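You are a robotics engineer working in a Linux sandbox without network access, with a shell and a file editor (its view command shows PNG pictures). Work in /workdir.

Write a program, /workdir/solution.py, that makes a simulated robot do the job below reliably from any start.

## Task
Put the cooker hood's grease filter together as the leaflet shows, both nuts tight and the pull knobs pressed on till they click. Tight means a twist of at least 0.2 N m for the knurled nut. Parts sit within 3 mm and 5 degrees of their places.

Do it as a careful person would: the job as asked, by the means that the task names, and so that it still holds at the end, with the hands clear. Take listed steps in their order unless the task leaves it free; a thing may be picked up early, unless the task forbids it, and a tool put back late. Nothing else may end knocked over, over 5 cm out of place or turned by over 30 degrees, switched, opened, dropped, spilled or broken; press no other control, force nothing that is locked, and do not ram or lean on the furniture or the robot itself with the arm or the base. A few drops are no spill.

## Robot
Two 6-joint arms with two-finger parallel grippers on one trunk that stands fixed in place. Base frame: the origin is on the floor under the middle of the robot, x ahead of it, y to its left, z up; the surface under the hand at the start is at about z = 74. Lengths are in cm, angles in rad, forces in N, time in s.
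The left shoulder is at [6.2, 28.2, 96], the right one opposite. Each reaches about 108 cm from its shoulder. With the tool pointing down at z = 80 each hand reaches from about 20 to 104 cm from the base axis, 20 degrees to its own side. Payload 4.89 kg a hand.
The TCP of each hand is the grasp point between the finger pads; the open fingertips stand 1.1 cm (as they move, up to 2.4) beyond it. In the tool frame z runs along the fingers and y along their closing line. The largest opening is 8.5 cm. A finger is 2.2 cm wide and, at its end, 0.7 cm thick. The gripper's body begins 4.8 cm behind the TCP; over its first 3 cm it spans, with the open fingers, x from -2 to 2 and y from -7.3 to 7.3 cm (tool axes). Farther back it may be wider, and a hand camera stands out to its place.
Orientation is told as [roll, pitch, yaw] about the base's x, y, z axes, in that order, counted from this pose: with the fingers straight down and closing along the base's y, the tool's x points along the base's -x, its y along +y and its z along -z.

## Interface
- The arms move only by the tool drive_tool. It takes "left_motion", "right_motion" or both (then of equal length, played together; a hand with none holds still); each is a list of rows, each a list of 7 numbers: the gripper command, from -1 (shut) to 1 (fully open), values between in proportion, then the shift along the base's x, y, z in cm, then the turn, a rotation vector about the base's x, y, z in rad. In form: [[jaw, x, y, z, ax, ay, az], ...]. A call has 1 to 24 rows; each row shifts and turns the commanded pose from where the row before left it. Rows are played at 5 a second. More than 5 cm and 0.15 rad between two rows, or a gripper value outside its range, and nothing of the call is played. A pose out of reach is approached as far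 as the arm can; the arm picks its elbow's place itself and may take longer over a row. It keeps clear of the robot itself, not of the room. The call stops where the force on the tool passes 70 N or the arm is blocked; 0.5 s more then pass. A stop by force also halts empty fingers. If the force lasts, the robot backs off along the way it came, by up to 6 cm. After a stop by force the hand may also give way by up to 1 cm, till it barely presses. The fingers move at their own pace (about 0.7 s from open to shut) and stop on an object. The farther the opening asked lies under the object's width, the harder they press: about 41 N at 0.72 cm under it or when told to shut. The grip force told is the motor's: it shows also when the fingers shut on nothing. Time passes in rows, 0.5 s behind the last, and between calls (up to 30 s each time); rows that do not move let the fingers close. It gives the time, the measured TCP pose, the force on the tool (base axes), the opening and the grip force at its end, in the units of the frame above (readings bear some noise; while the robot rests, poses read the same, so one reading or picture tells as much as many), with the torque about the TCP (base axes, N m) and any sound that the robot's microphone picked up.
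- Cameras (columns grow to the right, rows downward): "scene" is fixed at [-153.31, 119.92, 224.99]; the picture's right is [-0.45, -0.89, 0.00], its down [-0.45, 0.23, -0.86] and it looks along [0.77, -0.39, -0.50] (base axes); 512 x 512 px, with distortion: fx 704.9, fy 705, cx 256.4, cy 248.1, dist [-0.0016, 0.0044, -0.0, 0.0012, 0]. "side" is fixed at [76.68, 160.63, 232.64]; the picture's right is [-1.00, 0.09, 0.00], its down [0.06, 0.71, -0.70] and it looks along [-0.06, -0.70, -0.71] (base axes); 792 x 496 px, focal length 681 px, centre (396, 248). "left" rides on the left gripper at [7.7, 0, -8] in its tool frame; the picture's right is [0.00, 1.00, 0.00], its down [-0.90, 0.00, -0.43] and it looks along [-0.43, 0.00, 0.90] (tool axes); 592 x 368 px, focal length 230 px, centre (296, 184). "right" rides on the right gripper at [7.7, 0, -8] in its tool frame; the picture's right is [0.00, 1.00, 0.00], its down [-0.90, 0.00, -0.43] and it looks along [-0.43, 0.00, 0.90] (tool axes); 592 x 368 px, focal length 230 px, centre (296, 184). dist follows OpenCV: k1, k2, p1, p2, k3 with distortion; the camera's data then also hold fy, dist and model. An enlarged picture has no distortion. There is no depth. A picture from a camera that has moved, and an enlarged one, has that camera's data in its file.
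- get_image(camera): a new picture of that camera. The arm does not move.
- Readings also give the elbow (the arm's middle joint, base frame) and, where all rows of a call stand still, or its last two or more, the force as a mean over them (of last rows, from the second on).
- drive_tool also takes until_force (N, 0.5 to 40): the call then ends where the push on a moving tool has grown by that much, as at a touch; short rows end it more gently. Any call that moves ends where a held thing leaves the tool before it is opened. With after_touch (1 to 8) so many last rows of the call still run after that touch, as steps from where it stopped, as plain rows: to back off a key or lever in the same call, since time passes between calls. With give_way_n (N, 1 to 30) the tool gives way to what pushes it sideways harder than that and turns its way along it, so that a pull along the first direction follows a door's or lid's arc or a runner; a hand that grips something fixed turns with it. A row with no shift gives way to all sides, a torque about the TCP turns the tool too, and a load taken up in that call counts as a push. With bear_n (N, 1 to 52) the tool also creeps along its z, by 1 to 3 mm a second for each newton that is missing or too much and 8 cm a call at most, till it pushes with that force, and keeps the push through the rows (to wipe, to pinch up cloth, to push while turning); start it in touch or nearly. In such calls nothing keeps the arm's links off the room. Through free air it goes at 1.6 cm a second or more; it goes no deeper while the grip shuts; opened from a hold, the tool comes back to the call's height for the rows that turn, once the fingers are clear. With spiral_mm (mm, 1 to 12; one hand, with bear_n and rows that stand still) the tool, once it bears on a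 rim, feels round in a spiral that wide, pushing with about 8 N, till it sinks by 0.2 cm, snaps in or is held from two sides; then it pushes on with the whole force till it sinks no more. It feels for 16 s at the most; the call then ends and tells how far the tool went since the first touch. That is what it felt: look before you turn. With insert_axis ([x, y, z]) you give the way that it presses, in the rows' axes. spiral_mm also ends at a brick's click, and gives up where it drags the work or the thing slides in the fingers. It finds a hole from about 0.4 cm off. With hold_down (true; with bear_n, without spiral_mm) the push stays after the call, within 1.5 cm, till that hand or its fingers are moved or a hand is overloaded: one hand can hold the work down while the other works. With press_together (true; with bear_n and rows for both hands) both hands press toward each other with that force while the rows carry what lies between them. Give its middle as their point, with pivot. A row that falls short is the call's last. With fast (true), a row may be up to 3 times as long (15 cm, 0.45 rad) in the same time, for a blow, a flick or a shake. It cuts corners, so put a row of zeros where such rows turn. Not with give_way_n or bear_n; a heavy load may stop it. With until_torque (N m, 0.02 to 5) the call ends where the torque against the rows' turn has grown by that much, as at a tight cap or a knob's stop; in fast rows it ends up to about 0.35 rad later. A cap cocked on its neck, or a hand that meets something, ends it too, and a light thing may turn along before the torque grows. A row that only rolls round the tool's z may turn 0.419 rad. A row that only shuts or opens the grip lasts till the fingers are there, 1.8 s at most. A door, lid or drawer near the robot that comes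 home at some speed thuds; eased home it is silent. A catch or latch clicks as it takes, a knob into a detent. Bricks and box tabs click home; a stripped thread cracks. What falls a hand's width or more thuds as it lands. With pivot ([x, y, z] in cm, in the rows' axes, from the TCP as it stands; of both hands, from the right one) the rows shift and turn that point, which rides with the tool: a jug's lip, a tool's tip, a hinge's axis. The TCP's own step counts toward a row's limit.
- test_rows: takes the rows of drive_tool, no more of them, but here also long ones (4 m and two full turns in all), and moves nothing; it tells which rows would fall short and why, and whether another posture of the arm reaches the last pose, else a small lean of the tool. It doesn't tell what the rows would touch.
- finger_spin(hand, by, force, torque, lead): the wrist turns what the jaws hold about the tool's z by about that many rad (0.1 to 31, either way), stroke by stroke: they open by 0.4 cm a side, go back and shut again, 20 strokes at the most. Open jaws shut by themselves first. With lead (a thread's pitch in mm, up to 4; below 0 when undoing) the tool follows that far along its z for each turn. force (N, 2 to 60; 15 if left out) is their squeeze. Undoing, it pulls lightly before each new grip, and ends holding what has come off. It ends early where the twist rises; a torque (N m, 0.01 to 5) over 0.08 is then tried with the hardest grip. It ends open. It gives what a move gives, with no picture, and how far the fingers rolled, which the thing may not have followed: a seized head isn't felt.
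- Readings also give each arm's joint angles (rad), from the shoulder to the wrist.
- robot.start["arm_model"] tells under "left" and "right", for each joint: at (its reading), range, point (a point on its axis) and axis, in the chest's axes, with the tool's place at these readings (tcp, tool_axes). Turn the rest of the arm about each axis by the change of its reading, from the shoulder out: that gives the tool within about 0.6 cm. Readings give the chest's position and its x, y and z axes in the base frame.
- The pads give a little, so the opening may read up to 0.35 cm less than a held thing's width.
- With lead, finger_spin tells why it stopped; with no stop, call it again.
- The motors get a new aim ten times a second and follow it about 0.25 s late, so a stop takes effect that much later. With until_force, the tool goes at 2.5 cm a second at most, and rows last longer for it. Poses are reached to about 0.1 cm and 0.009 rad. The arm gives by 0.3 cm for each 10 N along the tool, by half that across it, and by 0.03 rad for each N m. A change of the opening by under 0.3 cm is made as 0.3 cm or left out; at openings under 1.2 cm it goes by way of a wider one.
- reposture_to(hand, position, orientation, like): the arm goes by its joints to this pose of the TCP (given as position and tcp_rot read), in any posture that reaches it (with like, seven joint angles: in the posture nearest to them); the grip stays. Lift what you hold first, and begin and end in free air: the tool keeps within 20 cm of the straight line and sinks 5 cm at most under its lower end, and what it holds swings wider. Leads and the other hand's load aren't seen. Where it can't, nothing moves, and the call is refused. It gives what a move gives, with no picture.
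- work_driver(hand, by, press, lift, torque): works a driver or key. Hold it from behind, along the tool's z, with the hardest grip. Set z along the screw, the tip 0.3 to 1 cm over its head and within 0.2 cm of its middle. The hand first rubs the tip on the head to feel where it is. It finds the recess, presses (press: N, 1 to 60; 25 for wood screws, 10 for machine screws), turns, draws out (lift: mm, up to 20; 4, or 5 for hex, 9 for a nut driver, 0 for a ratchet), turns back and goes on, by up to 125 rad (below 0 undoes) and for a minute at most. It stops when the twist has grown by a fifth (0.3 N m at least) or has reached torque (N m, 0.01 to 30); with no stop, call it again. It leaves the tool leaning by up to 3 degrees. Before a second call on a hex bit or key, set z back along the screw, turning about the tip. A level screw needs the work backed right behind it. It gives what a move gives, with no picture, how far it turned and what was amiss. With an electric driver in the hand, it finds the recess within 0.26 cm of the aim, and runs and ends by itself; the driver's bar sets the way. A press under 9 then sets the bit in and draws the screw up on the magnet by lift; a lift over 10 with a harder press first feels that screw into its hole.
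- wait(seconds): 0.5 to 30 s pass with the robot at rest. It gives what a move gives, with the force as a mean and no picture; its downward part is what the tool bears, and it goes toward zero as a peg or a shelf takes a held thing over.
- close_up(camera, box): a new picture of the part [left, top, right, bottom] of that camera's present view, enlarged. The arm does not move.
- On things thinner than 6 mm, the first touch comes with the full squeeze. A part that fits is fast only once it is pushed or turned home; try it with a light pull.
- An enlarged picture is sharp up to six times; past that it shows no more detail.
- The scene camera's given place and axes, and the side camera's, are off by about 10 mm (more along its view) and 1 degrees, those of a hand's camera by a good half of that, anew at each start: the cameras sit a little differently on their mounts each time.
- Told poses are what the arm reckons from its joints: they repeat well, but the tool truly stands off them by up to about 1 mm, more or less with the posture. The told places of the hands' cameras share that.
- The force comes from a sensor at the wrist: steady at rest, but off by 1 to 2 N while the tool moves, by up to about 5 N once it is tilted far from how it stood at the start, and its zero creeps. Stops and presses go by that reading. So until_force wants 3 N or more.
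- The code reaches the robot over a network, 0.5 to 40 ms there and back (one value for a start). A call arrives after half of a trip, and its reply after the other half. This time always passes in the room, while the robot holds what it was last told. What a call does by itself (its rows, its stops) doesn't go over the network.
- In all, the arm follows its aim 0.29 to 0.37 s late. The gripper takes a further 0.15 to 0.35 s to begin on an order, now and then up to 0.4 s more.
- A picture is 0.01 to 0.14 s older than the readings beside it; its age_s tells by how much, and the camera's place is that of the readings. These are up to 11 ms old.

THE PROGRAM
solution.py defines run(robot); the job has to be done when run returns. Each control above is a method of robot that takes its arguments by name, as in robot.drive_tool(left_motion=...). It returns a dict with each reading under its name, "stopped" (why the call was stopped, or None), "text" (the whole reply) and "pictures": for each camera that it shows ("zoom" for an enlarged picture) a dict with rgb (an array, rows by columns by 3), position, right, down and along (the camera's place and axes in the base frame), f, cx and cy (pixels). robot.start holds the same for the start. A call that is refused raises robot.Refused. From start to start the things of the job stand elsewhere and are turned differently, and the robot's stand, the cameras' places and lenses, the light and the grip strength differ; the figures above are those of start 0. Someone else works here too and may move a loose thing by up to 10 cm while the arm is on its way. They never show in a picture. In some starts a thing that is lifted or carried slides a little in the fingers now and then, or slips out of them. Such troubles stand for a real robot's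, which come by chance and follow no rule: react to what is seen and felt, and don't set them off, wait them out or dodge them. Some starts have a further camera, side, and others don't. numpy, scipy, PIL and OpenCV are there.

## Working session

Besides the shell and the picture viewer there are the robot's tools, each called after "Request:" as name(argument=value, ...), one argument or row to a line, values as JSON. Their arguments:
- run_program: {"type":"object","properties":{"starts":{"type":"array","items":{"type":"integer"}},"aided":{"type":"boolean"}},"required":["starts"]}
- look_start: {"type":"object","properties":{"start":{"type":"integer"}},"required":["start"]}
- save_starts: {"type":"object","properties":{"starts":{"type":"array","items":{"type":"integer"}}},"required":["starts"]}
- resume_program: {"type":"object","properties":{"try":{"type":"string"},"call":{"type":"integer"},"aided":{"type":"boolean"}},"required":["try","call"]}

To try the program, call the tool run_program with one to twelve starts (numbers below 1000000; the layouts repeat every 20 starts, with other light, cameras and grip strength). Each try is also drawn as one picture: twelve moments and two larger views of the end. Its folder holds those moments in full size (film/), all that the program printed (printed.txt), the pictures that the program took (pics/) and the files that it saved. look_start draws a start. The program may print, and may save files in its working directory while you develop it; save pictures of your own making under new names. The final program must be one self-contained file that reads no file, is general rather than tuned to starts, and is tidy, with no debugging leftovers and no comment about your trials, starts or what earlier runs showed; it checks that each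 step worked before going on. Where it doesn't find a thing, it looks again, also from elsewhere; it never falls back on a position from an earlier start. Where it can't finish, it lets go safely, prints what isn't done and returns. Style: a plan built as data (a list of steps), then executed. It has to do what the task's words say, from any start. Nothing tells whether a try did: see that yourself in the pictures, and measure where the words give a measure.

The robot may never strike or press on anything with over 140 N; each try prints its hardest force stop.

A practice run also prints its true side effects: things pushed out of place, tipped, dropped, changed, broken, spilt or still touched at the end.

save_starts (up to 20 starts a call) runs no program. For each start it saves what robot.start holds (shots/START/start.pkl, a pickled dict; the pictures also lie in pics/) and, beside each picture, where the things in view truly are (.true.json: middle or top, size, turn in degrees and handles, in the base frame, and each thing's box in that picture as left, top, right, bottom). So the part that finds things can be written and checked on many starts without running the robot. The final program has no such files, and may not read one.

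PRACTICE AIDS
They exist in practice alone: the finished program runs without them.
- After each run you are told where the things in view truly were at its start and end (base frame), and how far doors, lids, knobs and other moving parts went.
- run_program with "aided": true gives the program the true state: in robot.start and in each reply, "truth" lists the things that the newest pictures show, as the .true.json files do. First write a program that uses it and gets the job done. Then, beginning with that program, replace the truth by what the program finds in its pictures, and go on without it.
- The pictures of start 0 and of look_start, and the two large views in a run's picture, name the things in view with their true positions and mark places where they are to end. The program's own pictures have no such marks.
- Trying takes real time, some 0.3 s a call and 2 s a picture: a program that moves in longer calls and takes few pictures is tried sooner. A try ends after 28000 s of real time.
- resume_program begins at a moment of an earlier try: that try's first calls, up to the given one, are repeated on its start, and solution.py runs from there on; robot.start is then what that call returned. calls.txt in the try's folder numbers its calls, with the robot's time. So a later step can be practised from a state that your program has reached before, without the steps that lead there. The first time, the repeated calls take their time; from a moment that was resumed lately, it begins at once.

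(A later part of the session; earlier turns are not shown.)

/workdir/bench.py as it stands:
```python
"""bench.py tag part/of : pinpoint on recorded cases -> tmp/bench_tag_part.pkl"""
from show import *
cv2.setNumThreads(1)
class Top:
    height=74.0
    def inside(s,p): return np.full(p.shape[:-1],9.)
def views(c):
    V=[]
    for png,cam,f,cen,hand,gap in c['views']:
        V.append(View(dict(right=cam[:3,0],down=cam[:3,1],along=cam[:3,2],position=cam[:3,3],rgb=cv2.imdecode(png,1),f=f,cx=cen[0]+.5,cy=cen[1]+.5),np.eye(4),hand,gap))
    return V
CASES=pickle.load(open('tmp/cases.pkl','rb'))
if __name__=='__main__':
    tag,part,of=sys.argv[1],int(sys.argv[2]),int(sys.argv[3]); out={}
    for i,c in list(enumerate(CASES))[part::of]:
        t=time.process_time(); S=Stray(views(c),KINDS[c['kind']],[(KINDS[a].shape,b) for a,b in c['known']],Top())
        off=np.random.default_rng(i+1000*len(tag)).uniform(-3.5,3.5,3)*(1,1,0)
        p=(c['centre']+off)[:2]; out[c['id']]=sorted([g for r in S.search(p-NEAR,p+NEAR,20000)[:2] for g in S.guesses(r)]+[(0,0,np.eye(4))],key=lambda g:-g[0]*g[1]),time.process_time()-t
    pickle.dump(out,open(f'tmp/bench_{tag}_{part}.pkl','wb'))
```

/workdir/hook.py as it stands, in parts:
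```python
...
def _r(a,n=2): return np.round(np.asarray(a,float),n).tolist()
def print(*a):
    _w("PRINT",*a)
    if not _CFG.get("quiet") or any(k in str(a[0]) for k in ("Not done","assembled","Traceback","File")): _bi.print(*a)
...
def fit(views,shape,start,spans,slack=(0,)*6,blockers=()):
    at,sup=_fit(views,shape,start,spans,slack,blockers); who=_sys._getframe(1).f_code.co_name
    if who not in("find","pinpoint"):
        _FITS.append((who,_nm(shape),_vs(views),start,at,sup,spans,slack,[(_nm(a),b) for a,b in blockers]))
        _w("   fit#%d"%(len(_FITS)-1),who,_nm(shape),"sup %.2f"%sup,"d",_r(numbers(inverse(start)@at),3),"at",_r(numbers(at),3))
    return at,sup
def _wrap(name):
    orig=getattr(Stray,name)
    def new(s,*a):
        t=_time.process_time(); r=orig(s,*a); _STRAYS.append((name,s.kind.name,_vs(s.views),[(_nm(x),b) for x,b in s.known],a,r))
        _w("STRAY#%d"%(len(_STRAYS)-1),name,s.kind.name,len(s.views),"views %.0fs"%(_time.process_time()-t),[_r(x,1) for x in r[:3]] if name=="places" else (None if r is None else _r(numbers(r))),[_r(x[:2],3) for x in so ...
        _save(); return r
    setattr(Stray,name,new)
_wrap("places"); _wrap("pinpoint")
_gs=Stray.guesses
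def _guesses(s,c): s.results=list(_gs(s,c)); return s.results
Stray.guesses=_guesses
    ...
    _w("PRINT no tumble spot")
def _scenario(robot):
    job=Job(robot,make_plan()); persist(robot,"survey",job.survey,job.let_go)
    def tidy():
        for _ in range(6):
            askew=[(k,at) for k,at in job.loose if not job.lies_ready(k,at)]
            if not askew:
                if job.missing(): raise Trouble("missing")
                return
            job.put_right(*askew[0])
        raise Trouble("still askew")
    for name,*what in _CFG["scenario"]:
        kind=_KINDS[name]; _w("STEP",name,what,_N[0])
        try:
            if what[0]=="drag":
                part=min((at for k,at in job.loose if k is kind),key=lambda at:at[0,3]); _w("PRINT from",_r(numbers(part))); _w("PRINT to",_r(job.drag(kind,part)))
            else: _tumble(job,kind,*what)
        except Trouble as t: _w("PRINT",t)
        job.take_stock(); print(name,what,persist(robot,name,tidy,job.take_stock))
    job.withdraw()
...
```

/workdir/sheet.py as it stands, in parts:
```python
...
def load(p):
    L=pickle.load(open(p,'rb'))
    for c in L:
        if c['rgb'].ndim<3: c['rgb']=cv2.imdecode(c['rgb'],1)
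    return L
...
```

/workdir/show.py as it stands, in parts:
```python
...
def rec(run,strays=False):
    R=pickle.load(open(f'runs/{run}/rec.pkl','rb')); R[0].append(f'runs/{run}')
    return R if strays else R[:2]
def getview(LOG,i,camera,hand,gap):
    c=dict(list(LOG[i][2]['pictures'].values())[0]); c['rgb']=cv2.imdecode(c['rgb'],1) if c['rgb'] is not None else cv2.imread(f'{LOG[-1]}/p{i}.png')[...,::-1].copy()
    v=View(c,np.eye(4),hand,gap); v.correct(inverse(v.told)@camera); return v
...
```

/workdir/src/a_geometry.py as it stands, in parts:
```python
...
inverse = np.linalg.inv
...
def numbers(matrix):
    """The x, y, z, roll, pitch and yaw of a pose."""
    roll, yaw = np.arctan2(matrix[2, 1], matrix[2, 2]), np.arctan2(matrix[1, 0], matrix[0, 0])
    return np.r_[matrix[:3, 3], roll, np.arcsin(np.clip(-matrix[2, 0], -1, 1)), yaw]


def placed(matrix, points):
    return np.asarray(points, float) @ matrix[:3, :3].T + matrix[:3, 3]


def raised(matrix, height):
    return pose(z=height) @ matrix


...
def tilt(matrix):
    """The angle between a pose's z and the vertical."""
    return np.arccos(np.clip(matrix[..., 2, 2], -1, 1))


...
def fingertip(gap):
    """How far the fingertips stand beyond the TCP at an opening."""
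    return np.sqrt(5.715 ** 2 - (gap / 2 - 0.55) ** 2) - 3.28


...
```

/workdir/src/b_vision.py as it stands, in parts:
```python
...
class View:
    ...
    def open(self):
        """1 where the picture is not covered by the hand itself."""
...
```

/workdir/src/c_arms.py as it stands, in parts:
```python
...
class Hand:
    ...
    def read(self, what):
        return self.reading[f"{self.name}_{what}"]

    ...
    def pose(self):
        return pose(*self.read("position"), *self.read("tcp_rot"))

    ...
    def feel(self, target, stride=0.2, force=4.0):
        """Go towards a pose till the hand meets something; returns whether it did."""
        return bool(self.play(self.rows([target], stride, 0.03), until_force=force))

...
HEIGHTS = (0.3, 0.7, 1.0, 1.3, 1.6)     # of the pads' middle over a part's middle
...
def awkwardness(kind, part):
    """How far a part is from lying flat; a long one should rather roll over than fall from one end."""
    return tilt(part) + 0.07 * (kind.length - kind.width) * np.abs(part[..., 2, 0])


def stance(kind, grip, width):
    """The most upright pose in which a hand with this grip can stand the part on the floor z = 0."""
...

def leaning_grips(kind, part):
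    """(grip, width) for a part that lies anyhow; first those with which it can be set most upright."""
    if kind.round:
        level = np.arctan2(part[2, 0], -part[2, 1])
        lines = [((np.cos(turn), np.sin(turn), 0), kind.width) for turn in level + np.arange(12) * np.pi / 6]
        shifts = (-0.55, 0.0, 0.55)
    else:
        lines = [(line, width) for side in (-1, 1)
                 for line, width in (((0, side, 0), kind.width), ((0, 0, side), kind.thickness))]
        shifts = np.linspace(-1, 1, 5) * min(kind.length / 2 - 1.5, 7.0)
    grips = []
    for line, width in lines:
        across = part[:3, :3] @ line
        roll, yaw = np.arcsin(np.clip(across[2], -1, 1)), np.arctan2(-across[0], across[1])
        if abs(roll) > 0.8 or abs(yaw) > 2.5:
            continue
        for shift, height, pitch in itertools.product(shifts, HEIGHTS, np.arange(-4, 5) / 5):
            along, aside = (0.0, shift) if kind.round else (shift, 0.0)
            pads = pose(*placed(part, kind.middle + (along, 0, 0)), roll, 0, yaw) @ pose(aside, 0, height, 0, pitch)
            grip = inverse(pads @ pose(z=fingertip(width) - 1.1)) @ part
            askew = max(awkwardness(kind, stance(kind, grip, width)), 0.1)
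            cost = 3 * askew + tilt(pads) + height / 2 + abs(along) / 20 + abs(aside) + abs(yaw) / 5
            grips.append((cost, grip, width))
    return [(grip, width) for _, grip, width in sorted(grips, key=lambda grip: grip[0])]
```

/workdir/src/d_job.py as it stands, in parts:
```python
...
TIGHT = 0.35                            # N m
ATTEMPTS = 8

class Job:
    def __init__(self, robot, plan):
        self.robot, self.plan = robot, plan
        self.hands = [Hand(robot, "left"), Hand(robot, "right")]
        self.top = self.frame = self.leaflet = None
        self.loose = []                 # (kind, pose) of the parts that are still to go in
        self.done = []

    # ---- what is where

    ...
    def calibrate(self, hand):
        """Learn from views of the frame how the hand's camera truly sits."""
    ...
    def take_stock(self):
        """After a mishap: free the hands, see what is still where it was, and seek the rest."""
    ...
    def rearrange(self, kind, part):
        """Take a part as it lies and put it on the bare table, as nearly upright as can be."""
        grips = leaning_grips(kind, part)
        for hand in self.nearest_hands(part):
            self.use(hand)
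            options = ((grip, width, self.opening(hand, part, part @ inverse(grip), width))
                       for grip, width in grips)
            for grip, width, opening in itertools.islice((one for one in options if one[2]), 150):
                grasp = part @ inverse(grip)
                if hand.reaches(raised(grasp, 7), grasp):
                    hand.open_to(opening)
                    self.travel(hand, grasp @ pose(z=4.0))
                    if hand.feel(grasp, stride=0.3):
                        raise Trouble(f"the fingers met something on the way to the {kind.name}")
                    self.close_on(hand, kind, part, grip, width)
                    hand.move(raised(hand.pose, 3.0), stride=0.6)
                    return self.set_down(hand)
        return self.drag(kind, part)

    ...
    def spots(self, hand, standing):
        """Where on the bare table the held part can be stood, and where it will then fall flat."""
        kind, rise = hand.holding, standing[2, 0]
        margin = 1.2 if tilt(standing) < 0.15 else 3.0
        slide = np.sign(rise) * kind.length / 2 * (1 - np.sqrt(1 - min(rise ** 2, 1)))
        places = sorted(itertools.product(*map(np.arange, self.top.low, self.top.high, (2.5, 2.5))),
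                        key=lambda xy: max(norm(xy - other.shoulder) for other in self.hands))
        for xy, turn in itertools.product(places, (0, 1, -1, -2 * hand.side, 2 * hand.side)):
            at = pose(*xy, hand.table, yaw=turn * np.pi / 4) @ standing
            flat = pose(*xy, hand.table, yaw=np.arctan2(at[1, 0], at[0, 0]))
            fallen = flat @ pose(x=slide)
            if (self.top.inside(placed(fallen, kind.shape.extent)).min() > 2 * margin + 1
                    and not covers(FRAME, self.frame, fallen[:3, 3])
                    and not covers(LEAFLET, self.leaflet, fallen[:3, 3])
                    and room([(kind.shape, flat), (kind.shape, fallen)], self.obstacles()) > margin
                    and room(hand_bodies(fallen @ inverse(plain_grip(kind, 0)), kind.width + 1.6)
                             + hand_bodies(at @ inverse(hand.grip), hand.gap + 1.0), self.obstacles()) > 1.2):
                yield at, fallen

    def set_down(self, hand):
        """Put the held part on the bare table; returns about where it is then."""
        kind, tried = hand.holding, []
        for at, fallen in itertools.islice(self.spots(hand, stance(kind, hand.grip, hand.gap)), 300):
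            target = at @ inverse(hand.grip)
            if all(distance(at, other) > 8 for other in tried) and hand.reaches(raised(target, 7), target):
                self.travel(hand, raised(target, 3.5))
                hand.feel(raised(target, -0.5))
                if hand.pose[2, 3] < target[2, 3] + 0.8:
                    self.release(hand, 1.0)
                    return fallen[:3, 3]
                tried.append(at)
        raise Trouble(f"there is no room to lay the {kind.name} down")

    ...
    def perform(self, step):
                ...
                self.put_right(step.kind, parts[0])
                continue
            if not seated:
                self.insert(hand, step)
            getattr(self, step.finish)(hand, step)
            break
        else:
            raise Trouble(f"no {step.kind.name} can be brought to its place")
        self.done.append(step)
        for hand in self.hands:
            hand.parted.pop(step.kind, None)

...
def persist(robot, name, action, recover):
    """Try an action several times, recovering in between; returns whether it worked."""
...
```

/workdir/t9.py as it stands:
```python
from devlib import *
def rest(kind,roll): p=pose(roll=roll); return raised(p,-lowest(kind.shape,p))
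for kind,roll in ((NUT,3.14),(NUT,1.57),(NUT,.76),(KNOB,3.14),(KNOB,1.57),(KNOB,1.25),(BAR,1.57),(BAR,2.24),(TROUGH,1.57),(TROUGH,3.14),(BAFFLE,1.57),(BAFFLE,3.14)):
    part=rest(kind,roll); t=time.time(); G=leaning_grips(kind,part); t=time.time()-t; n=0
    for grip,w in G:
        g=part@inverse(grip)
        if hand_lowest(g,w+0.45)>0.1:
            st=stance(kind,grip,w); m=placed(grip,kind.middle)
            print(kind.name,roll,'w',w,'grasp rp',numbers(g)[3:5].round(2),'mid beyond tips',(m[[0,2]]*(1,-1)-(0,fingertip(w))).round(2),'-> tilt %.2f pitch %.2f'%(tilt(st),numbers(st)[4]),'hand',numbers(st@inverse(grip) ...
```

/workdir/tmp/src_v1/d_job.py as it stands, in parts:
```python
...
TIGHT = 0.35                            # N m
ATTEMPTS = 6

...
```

```bash
cd /workdir && python3 - <<'EOF'
def sub(path, old, new, count=1):
    s=open(path).read(); assert s.count(old)>=1, old[:60]; open(path,'w').write(s.replace(old,new,count))
C,D='src/c_arms.py','src/d_job.py'
s=open(C).read(); i=s.index("def leaning_grips")
s=s[:i]+'''def closing_lines(kind, part):
    """(direction in the part's axes, width, half the height of the faces) for ways to pinch a part."""
    if kind.round:
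        turns = np.arctan2(part[2, 0], -part[2, 1]) + np.arange(12) * np.pi / 6
        return [((np.cos(turn), np.sin(turn), 0), kind.width, 0.55 * abs(part[2, 2])) for turn in turns]
    return ([((0, side, 0), kind.width, kind.thickness / 2) for side in (-1, 1)]
            + [((0, 0, side), kind.thickness, kind.width / 2) for side in (-1, 1)])


def leaning_grips(kind, part, tries):
    """(grip, width) for a part that lies anyhow; first those with which it can be set most upright.

    The more tries went before, the more the order is shuffled.
    """
    span, random, grips = min(kind.length / 2 - 1.5, 7.0), np.random.default_rng(tries), []
    shifts = [(0, aside) for aside in (-0.55, 0, 0.55)] if kind.round else [(span * i / 2, 0) for i in range(-2, 3)]
    for line, width, half in closing_lines(kind, part):
        across = part[:3, :3] @ line
        roll, yaw = np.arcsin(np.clip(across[2], -1, 1)), np.arctan2(-across[0], across[1])
        if abs(roll) > 0.8 or abs(yaw) > 2.5:
            continue
        heights = [height for height in HEIGHTS if height < half + 0.85]
        for (along, aside), height, pitch in itertools.product(shifts, heights, np.arange(-4, 5) / 5):
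            middle = pose(*placed(part, kind.middle + (along, 0, 0)), roll, 0, yaw)
            pads = middle @ pose(aside, 0, height, pitch=pitch)
            grip = inverse(pads @ pose(z=fingertip(width) - 1.1)) @ part
            askew = max(awkwardness(kind, stance(kind, grip, width)), 0.1)
            cost = 3 * askew + tilt(pads) + height / 2 + abs(along) / 20 + abs(aside) + abs(yaw) / 5
            grips.append((cost + random.normal(0, 0.1 * max(tries - 1, 0)), grip, width))
    return [(grip, width) for _, grip, width in sorted(grips, key=lambda grip: grip[0])]
'''
open(C,'w').write(s)
sub(D,"grips = leaning_grips(kind, part)","grips = leaning_grips(kind, part, self.tries)\n        self.tries += 1")
sub(D,"        self.done = []\n","        self.done = []\n        self.tries = 0                  # at putting parts right since the last step was done\n")
sub(D,"        self.done.append(step)\n","        self.done.append(step)\n        self.tries = 0\n")
sub(D,"hand.feel(raised(target, -0.5))","hand.feel(raised(target, -0.15))")
sub(D,".min() > 2 * margin + 1",".min() > (9.0 if kind.round else 5.0)")
sub(D,"ATTEMPTS = 8","ATTEMPTS = 6")
sub('t9.py',"leaning_grips(kind,part)","leaning_grips(kind,part,0)")
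sub('hook.py',"        job.take_stock(); print(name,what,persist(robot,name,tidy,job.take_stock))","        job.tries=0; job.take_stock(); ok=persist(robot,name,tidy,job.take_stock); print(name,what,ok,job.tries)\n        if not ok: break")
sub('hook.py',"def _scenario(robot):\n","def _scenario(robot):\n    global ATTEMPTS; ATTEMPTS=2\n")
sub('hook.py',''',[_r(x[:2],3) for x in sorted(s.results,key=lambda g:-g[0]*g[1])[::4]] if name!="places" else "")''',''',[_r(x[:2],3) for x in sorted(s.results,key=lambda g:-g[0]*g[1])[:6:2]])''')
sub('hook.py','''[_r(x,1) for x in r[:3]] if name=="places" else (None if r is None else _r(numbers(r)))''','''None if r is None else _r(numbers(r)),"at",_r(a[0],1)''')
sub('hook.py','''t=_time.process_time(); r=orig(s,*a)''','''t=_time.process_time(); s.results=[]; r=orig(s,*a)''')
sub('hook.py','''_wrap("places"); _wrap("pinpoint")''','''_wrap("pinpoint")''')
sub('hook.py','''def _guesses(s,c): s.results=list(_gs(s,c)); return s.results''','''def _guesses(s,c): g=list(_gs(s,c)); s.results+=g; return g''')
sub('hook.py','''if who not in("find","pinpoint")''','''if who not in("find","guesses")''')
EOF
python3 t9.py | cut -c1-140; cat > t15.py <<'EOF'
"""calibration bench with synthetic mounting errors"""
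from show import *
cv2.setNumThreads(1)
import os
if not os.path.exists('tmp/cal.pkl'):
    out=[]
    for d in sorted(glob.glob('runs/01[4-8]_start*')):
        try: LOG,FITS=rec(d[5:])
        except Exception: continue
        F=[f for f in FITS if f[0]=='calibrate']; i=0
        while i<len(F):
            ids=[F[i][2][0][0]]
            while F[i+len(ids)][2][0][0] not in ids: ids.append(F[i+len(ids)][2][0][0])
            last=F[i+2*len(ids):i+3*len(ids)]; i+=3*len(ids)
            V=[getview(LOG,*f[2][0]) for f in last]
            out.append(dict(id=d[5:],views=[(cv2.imencode('.png',v.rgb.astype(np.uint8))[1],v.camera,v.f,v.centre,v.hand,v.gap) for v in V],frame=last[-1][3],err=numbers(inverse(V[-1].told)@V[-1].camera)))
    pickle.dump(out,open('tmp/cal.pkl','wb')); E=np.array([c['err'] for c in out]); print(len(out),E.std(0),np.abs(E).max(0)); sys.exit()
from bench import views
C=pickle.load(open('tmp/cal.pkl','rb')); part=int(sys.argv[1]); bad=0; n=0; t=time.time()
for i,c in list(enumerate(C))[part::2]:
    r=np.random.default_rng(i+int(sys.argv[2])); V=views(c); err=pose(*(r.normal(size=6)*(0.6,0.6,1.3,0.016,0.016,0.016)))
    for v in V: v.told=v.told@inverse(err)
    x,y,z,_,_,yaw=numbers(c['frame']); guess=pose(x+r.normal()*.8,y+r.normal()*.8,74,yaw=yaw+r.normal()*.02)
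    corr,fr,worst=calibrate(V,guess); n+=1
    if worst>0.3 or np.abs(numbers(inverse(err)@corr)[:3]).max()>0.15: bad+=1; print(c['id'],'worst %.2f'%worst,numbers(err),numbers(guess)-numbers(c['frame']),flush=True)
print('bad',bad,'of',n,'%.1fs'%((time.time()-t)/n))
EOF
python3 t15.py; export OMP_NUM_THREADS=1 OPENBLAS_NUM_THREADS=1; (python3 t15.py 0 0 > tmp/o1.txt &) ; python3 t15.py 1 0; sleep 10; cat tmp/o1.txt
```

```text
nut 3.14 w 2.6 grasp rp [-0.  -0.6] mid beyond tips [-0.56 -0.27] -> tilt 1.74 pitch 1.40 hand [-0.   0.8] 0.4s
nut 1.57 w 2.6 grasp rp [ 0.  -0.4] mid beyond tips [ 0.39 -0.61] -> tilt 0.37 pitch 0.00 hand [-0.   0.8] 0.1s
nut 0.76 w 2.6 grasp rp [0. 0.] mid beyond tips [ 0.  -0.1] -> tilt 0.16 pitch -0.00 hand [-0.   0.6] 0.4s
knob 3.14 w 2.8 grasp rp [-0.  -0.6] mid beyond tips [-0.56 -0.27] -> tilt 1.74 pitch 1.40 hand [-0.   0.8] 0.4s
knob 1.57 w 2.8 grasp rp [ 0.  -0.8] mid beyond tips [-0.22 -0.89] -> tilt 0.00 pitch 0.00 hand [-0.    0.77] 0.1s
knob 1.25 w 2.8 grasp rp [ 0.  -0.4] mid beyond tips [-0.12 -0.82] -> tilt 0.05 pitch 0.00 hand [-0.   0.8] 0.2s
bar 1.57 w 1.0 grasp rp [-0. -0.] mid beyond tips [0.  0.2] -> tilt 0.77 pitch 0.00 hand [-0.8  0. ] 0.1s
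bar 2.24 w 1.0 grasp rp [ 0.67 -0.  ] mid beyond tips [0.  0.2] -> tilt 0.77 pitch 0.00 hand [-0.8  0. ] 0.1s
trough 1.57 w 1.4 grasp rp [-0. -0.] mid beyond tips [ 0.  -0.8] -> tilt 0.78 pitch -0.10 hand [-0.8 -0.1] 0.1s
trough 3.14 w 2.8 grasp rp [-0.  -0.8] mid beyond tips [3.11 3.54] -> tilt 1.20 pitch 1.13 hand [0.5 1.1] 0.1s
baffle 1.57 w 1.4 grasp rp [-0. -0.] mid beyond tips [ 0.  -0.8] -> tilt 0.78 pitch -0.10 hand [-0.8 -0.1] 0.1s
baffle 3.14 w 2.8 grasp rp [-0.  -0.8] mid beyond tips [3.81 4.26] -> tilt 1.12 pitch 1.09 hand [-0.4  1.2] 0.1s
42 [0.299 0.265 0.714 0.006 0.006 0.005] [0.753 0.754 1.917 0.014 0.014 0.012]
bad 0 of 21 3.2s
014_start8 worst inf [ 0.632  1.066 -3.319 -0.002  0.016  0.022] [0.523 1.198 0.032 0.    0.    0.006]
017_start3 worst inf [-0.024 -0.755  3.346  0.008  0.01  -0.003] [ 0.047  0.269  0.042  0.    -0.     0.004]
bad 2 of 21 3.1s
```

```bash
cd /workdir; ls; wc -l src/*; ls runs | tail -20; cat src/a_geometry.py
```

```text
bench.py
build.py
dev.txt
devlib.py
dump.py
explib.py
hook.py
lg.sh
m1.py
m2.py
m3.py
m4.py
measure.py
mkcases.py
mont.py
neg.py
pics
refit.py
rep.py
runs
sheet.py
shots
show.py
solution.py
src
start0
stats.py
t1.py
t10.py
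t11.py
t12.py
t13.py
t14.py
t15.py
t2.py
t3.py
t4.py
t5.py
t6.py
t7.py
t8.py
t9.py
tmp
  244 src/a_geometry.py
  448 src/b_vision.py
  209 src/c_arms.py
  579 src/d_job.py
 1480 total
015_start16
015_start17
015_start19
015_start2
015_start3
015_start6
015_start7
015_start9
016_start10
016_start13
016_start2
016_start3
016_start6
016_start7
016_start9
017_start12
017_start3
018_start15
018_start18
018_start3
"""Put the cooker hood's grease filter together as its leaflet shows.

Every thing is described by a small edge model. The hand cameras are calibrated on the frame, the
models are fitted to their pictures, and each part is lined up with its seat in one and the same
picture before it is lowered. Lengths are in cm, angles in rad, poses are 4 x 4 matrices.
"""
import itertools
from contextlib import suppress
from dataclasses import dataclass
from functools import cached_property, lru_cache

import cv2
import numpy as np
from scipy import ndimage
from scipy.optimize import least_squares
from scipy.spatial import ConvexHull
from scipy.spatial.transform import Rotation


class Trouble(Exception):
    """A step did not work as expected."""


class OutOfReach(Trouble):
    """A hand cannot get to a pose."""


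# ------------------------------------------------------------------------------------------ poses

inverse = np.linalg.inv
norm = np.linalg.norm


def pose(x=0.0, y=0.0, z=0.0, roll=0.0, pitch=0.0, yaw=0.0):
    matrix = np.eye(4)
    matrix[:3, :3] = Rotation.from_euler("xyz", [roll, pitch, yaw]).as_matrix()
    matrix[:3, 3] = x, y, z
    return matrix


def numbers(matrix):
    """The x, y, z, roll, pitch and yaw of a pose."""
    roll, yaw = np.arctan2(matrix[2, 1], matrix[2, 2]), np.arctan2(matrix[1, 0], matrix[0, 0])
    return np.r_[matrix[:3, 3], roll, np.arcsin(np.clip(-matrix[2, 0], -1, 1)), yaw]


def placed(matrix, points):
    return np.asarray(points, float) @ matrix[:3, :3].T + matrix[:3, 3]


def raised(matrix, height):
    return pose(z=height) @ matrix


def distance(first, second):
    return norm(first[:2, 3] - second[:2, 3])


def tilt(matrix):
    """The angle between a pose's z and the vertical."""
    return np.arccos(np.clip(matrix[..., 2, 2], -1, 1))


# ----------------------------------------------------------------------------------------- shapes

def prism(section, axis, start, end):
    """Corners and edges of a polygon drawn out along an axis."""
    count = len(section)
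    near, far = (np.insert(np.array(section, float), axis, at, axis=1) for at in (start, end))
    edges = [(ring[i], ring[(i + 1) % count]) for ring in (near, far) for i in range(count)]
    return np.vstack([near, far]), edges + list(zip(near, far))


def box(x0, x1, y0, y1, z0, z1):
    return prism([(x0, y0), (x1, y0), (x1, y1), (x0, y1)], 2, z0, z1)


def turned(x, y, *profile):
    """Corners and edges of a round body with the given (radius, height) rings."""
    count = 48 if profile[0][0] > 0.5 else 16
    angles = np.linspace(0, 2 * np.pi, count, endpoint=False)
    rings = [np.c_[x + r * np.cos(angles), y + r * np.sin(angles), np.full(count, z)]
             for r, z in profile]
    return np.vstack(rings), [(ring[i - 1], ring[i]) for ring in rings for i in range(count)]


def outline(body):
    """The edges of a body without its bulk."""
    return None, body[1]


def bulk(body):
    """The bulk of a body without its edges."""
    return body[0], []


class Shape:
    """Convex bodies, and points along the edges that a camera may see."""

    def __init__(self, bodies, density=3.0):
        self.corners = [corners for corners, _ in bodies if corners is not None]
        self.hulls = [np.unique(ConvexHull(c).equations.round(5), axis=0) for c in self.corners]
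        points, pieces = [], []
        for start, end in itertools.chain(*(edges for _, edges in bodies)):
            count = max(1, round(density * np.sqrt(norm(end - start))))
            points += [start + (end - start) * (i + 0.5) / count for i in range(count)]
            pieces += [(end - start) / count] * count
        self.points, self.pieces = np.reshape(points, (-1, 3)), np.reshape(pieces, (-1, 3))
        self.tangents = self.pieces / norm(self.pieces, axis=1, keepdims=True)
        self.extent = np.vstack(self.corners)
        self.radius = norm(self.extent, axis=1).max()

    def hides(self, points, eye):
        """Which points (in the shape's axes) it hides from an eye."""
        hidden = np.zeros(len(points), bool)
        for hull in self.hulls:
            outside = points @ hull[:, :3].T + hull[:, 3] + 0.012
            slope = (eye - points) @ hull[:, :3].T + 1e-12
            share = -outside / slope
            enter = np.where(slope < 0, share, 0).max(axis=1).clip(0)
            leave = np.where(slope > 0, share, 1).min(axis=1).clip(None, 1)
            hidden |= enter < leave
        return hidden

    def clearance(self, points):
        """How far the nearest of the points (in the shape's axes) stays outside it, at least."""
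        return min((points @ hull[:, :3].T + hull[:, 3]).max(axis=1).min() for hull in self.hulls)


def channel(half, upturned):
    """A U-section along x with bevelled corners."""
    side = [(1.34, 0.0), (1.4, 0.06), (1.4, 1.4), (1.2, 1.4), (1.2, 0.2)]
    web, wall = [side[0], side[1], (1.4, 0.2)], [side[1], side[2], side[3], (1.2, 0.06)]

    def mirrored(points):
        return [(-y, z) for y, z in reversed(points)]

    def drawn(section):
        return prism([(y, 1.4 - z if upturned else z) for y, z in section], 0, -half, half)

    bodies = [bulk(drawn(section)) for section in (web + mirrored(web), wall, mirrored(wall))]
    return Shape([outline(drawn(side + mirrored(side)))] + bodies, density=7.0)


def frame_shape():
    def tooth(y, foot, shoulder, crown, top, x0, x1):
        return prism([(y - foot, 0), (y + foot, 0), (y + foot, shoulder), (y + crown, top),
                      (y - crown, top), (y - foot, shoulder)], 0, x0, x1)

    bodies = []
    for s in (-1, 1):
        wall = [(s * 8.08, 0), (s * 8.48, 0), (s * 8.48, 2.01), (s * 8.27, 2.01), (s * 8.08, 1.8)]
        bodies += [box(s * 5.64, s * 8.48, -14.58, 14.58, 0, 0.37),
                   box(-5.64, 5.64, s * 12.52, s * 14.58, 0, 0.37),
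                   prism(wall, 1, -14.58, 14.58),
                   box(-1.16, 1.16, s * 12.52, s * 14.58, 0, 2.42),
                   turned(0, s * STUD_Y, (0.3, 2.42), (0.2, STUD_TOP))]
        for y in range(-12, 13, 4):
            bodies.append(tooth(y, 0.525, 1.22, 0.295, 1.57, s * 5.82, s * 7.09))
            bodies.append(tooth(y, 1.12, 1.99, 0.84, 2.3, s * 7.09, s * 7.94) if abs(y) < 12
                          else box(s * 7.09, s * 7.94, y - 1.07, y + 1.07, 0, 1.53))
    return Shape(bodies, density=3.5)


def bar_shape():
    pins = [turned(s * PIN_X, 0, (0.4, 1.0), (0.4, 1.87), (0.24, PIN_TOP)) for s in (-1, 1)]
    holes = [outline(turned(s * STUD_Y, 0, (0.37, 1.0))) for s in (-1, 1)]
    return Shape([box(-14.6, 14.6, -1.1, 1.1, 0, 1.0)] + pins + holes, density=6.0)


def nut_shape():
    rings = [(0.33, 0), (0.8, 0), (1.3, 0.42), (1.3, 1.25), (1.16, 1.4), (0.33, 1.4)]
    bodies = [turned(0, 0, (0.8, 0), (0.8, 0.3)), turned(0, 0, (0.8, 0.25), *rings[2:5])]
    return Shape([outline(turned(0, 0, *rings))] + [bulk(body) for body in bodies])


def knob_shape():
    return Shape([turned(0, 0, (1.4, 1.5), (1.4, 2.5), (1.11, KNOB_TOP)), turned(0, 0, (0.9, 0), (0.9, 1.5))])


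def fingertip(gap):
    """How far the fingertips stand beyond the TCP at an opening."""
    return np.sqrt(5.715 ** 2 - (gap / 2 - 0.55) ** 2) - 3.28


@lru_cache(maxsize=None)
def gripper_shape(gap):
    """The hand about its TCP, with z up, y along the closing line and the camera towards -x."""
    half, tip = gap / 2, -fingertip(gap)
    bodies = [box(-2.0, 2.0, -3.0, 3.0, 4.8, 7.0), box(-3.8, 3.8, -4.3, 4.3, 7.0, 15.0),
              box(3.8, 5.6, -1.5, 1.5, 8.6, 12.0), turned(0, 0, (4.6, 15.0), (5.5, 30.0))]
    for s in (-1, 1):
        knuckle = [(half, tip + 3.8), (half + 1.3, tip + 3.0), (half + 3.1, tip + 4.4),
                   (half + 3.1, tip + 5.4), (half, tip + 5.4)]
        inner = [(half, tip + 4.2), (half + 1.3, tip + 4.2), (2.2, 7.5), (0.6, 7.5)]
        outer = [(half + 1.8, tip + 4.5), (half + 3.1, tip + 4.4), (6.9, 6.8), (6.9, 8.0), (4.0, 8.0)]
        bodies += [box(-1.1, 1.1, s * half, s * (half + 0.7), tip, tip + 3.8),
                   box(-1.1, 1.1, s * half, s * (half + 1.25), tip + 1.0, tip + 3.8),
                   *(prism([(s * y, z) for y, z in section], 0, -thick, thick)
                     for section, thick in ((knuckle, 1.3), (inner, 2.0), (outer, 1.4)))]
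    return Shape([bulk(body) for body in bodies])


TABLE = 74.0                            # roughly; the calibration measures it
STUD_Y, STUD_TOP = 13.5, 4.9            # in the frame's axes
PIN_X, PIN_TOP = 6.0, 2.0               # in the bar's axes
KNOB_TOP = 2.8
CAMERA_CASE = Shape([bulk(box(-9.8, -3.8, -2.5, 2.5, 7.0, 12.0))])


@dataclass(frozen=True, eq=False)
class Kind:
    name: str
    shape: Shape
    length: float
    width: float
    top: float                          # height of its body's upper face
    thickness: float = 1.4              # of its body, without pins or neck
    pinch: float = 0.0                  # height of the fingertips over its underside when gripped
    black: bool = False

    @property
    def round(self):
        return self.length == self.width

    @property
    def face(self):
        """The height at which it seems to lie when seen from above; a trough is hollow."""
        return self.top - 0.3 * (self is TROUGH)

    @property
    def middle(self):
        """The middle of its bulk, without pins or neck."""
        return np.array([0, 0, self.top - self.thickness / 2])


FRAME = Kind("frame", frame_shape(), 17.0, 29.2, 1.2)
TROUGH = Kind("trough", channel(7.0, False), 14.0, 2.8, 1.4, pinch=0.75)
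BAFFLE = Kind("baffle", channel(8.0, True), 16.0, 2.8, 1.4, pinch=0.7, black=True)
BAR = Kind("bar", bar_shape(), 29.2, 2.2, 1.0, 1.0, pinch=0.25)
NUT = Kind("nut", nut_shape(), 2.6, 2.6, 1.4, pinch=0.4)
KNOB = Kind("knob", knob_shape(), 2.8, 2.8, 2.7, pinch=1.0, black=True)
LEAFLET = Kind("leaflet", Shape([prism([(-1.2, 0), (13.1, 26.5), (17.8, 0)], 1, -21.0, 21.0)],
                                density=8.0), 2.4, 42.0, 0.0)
```

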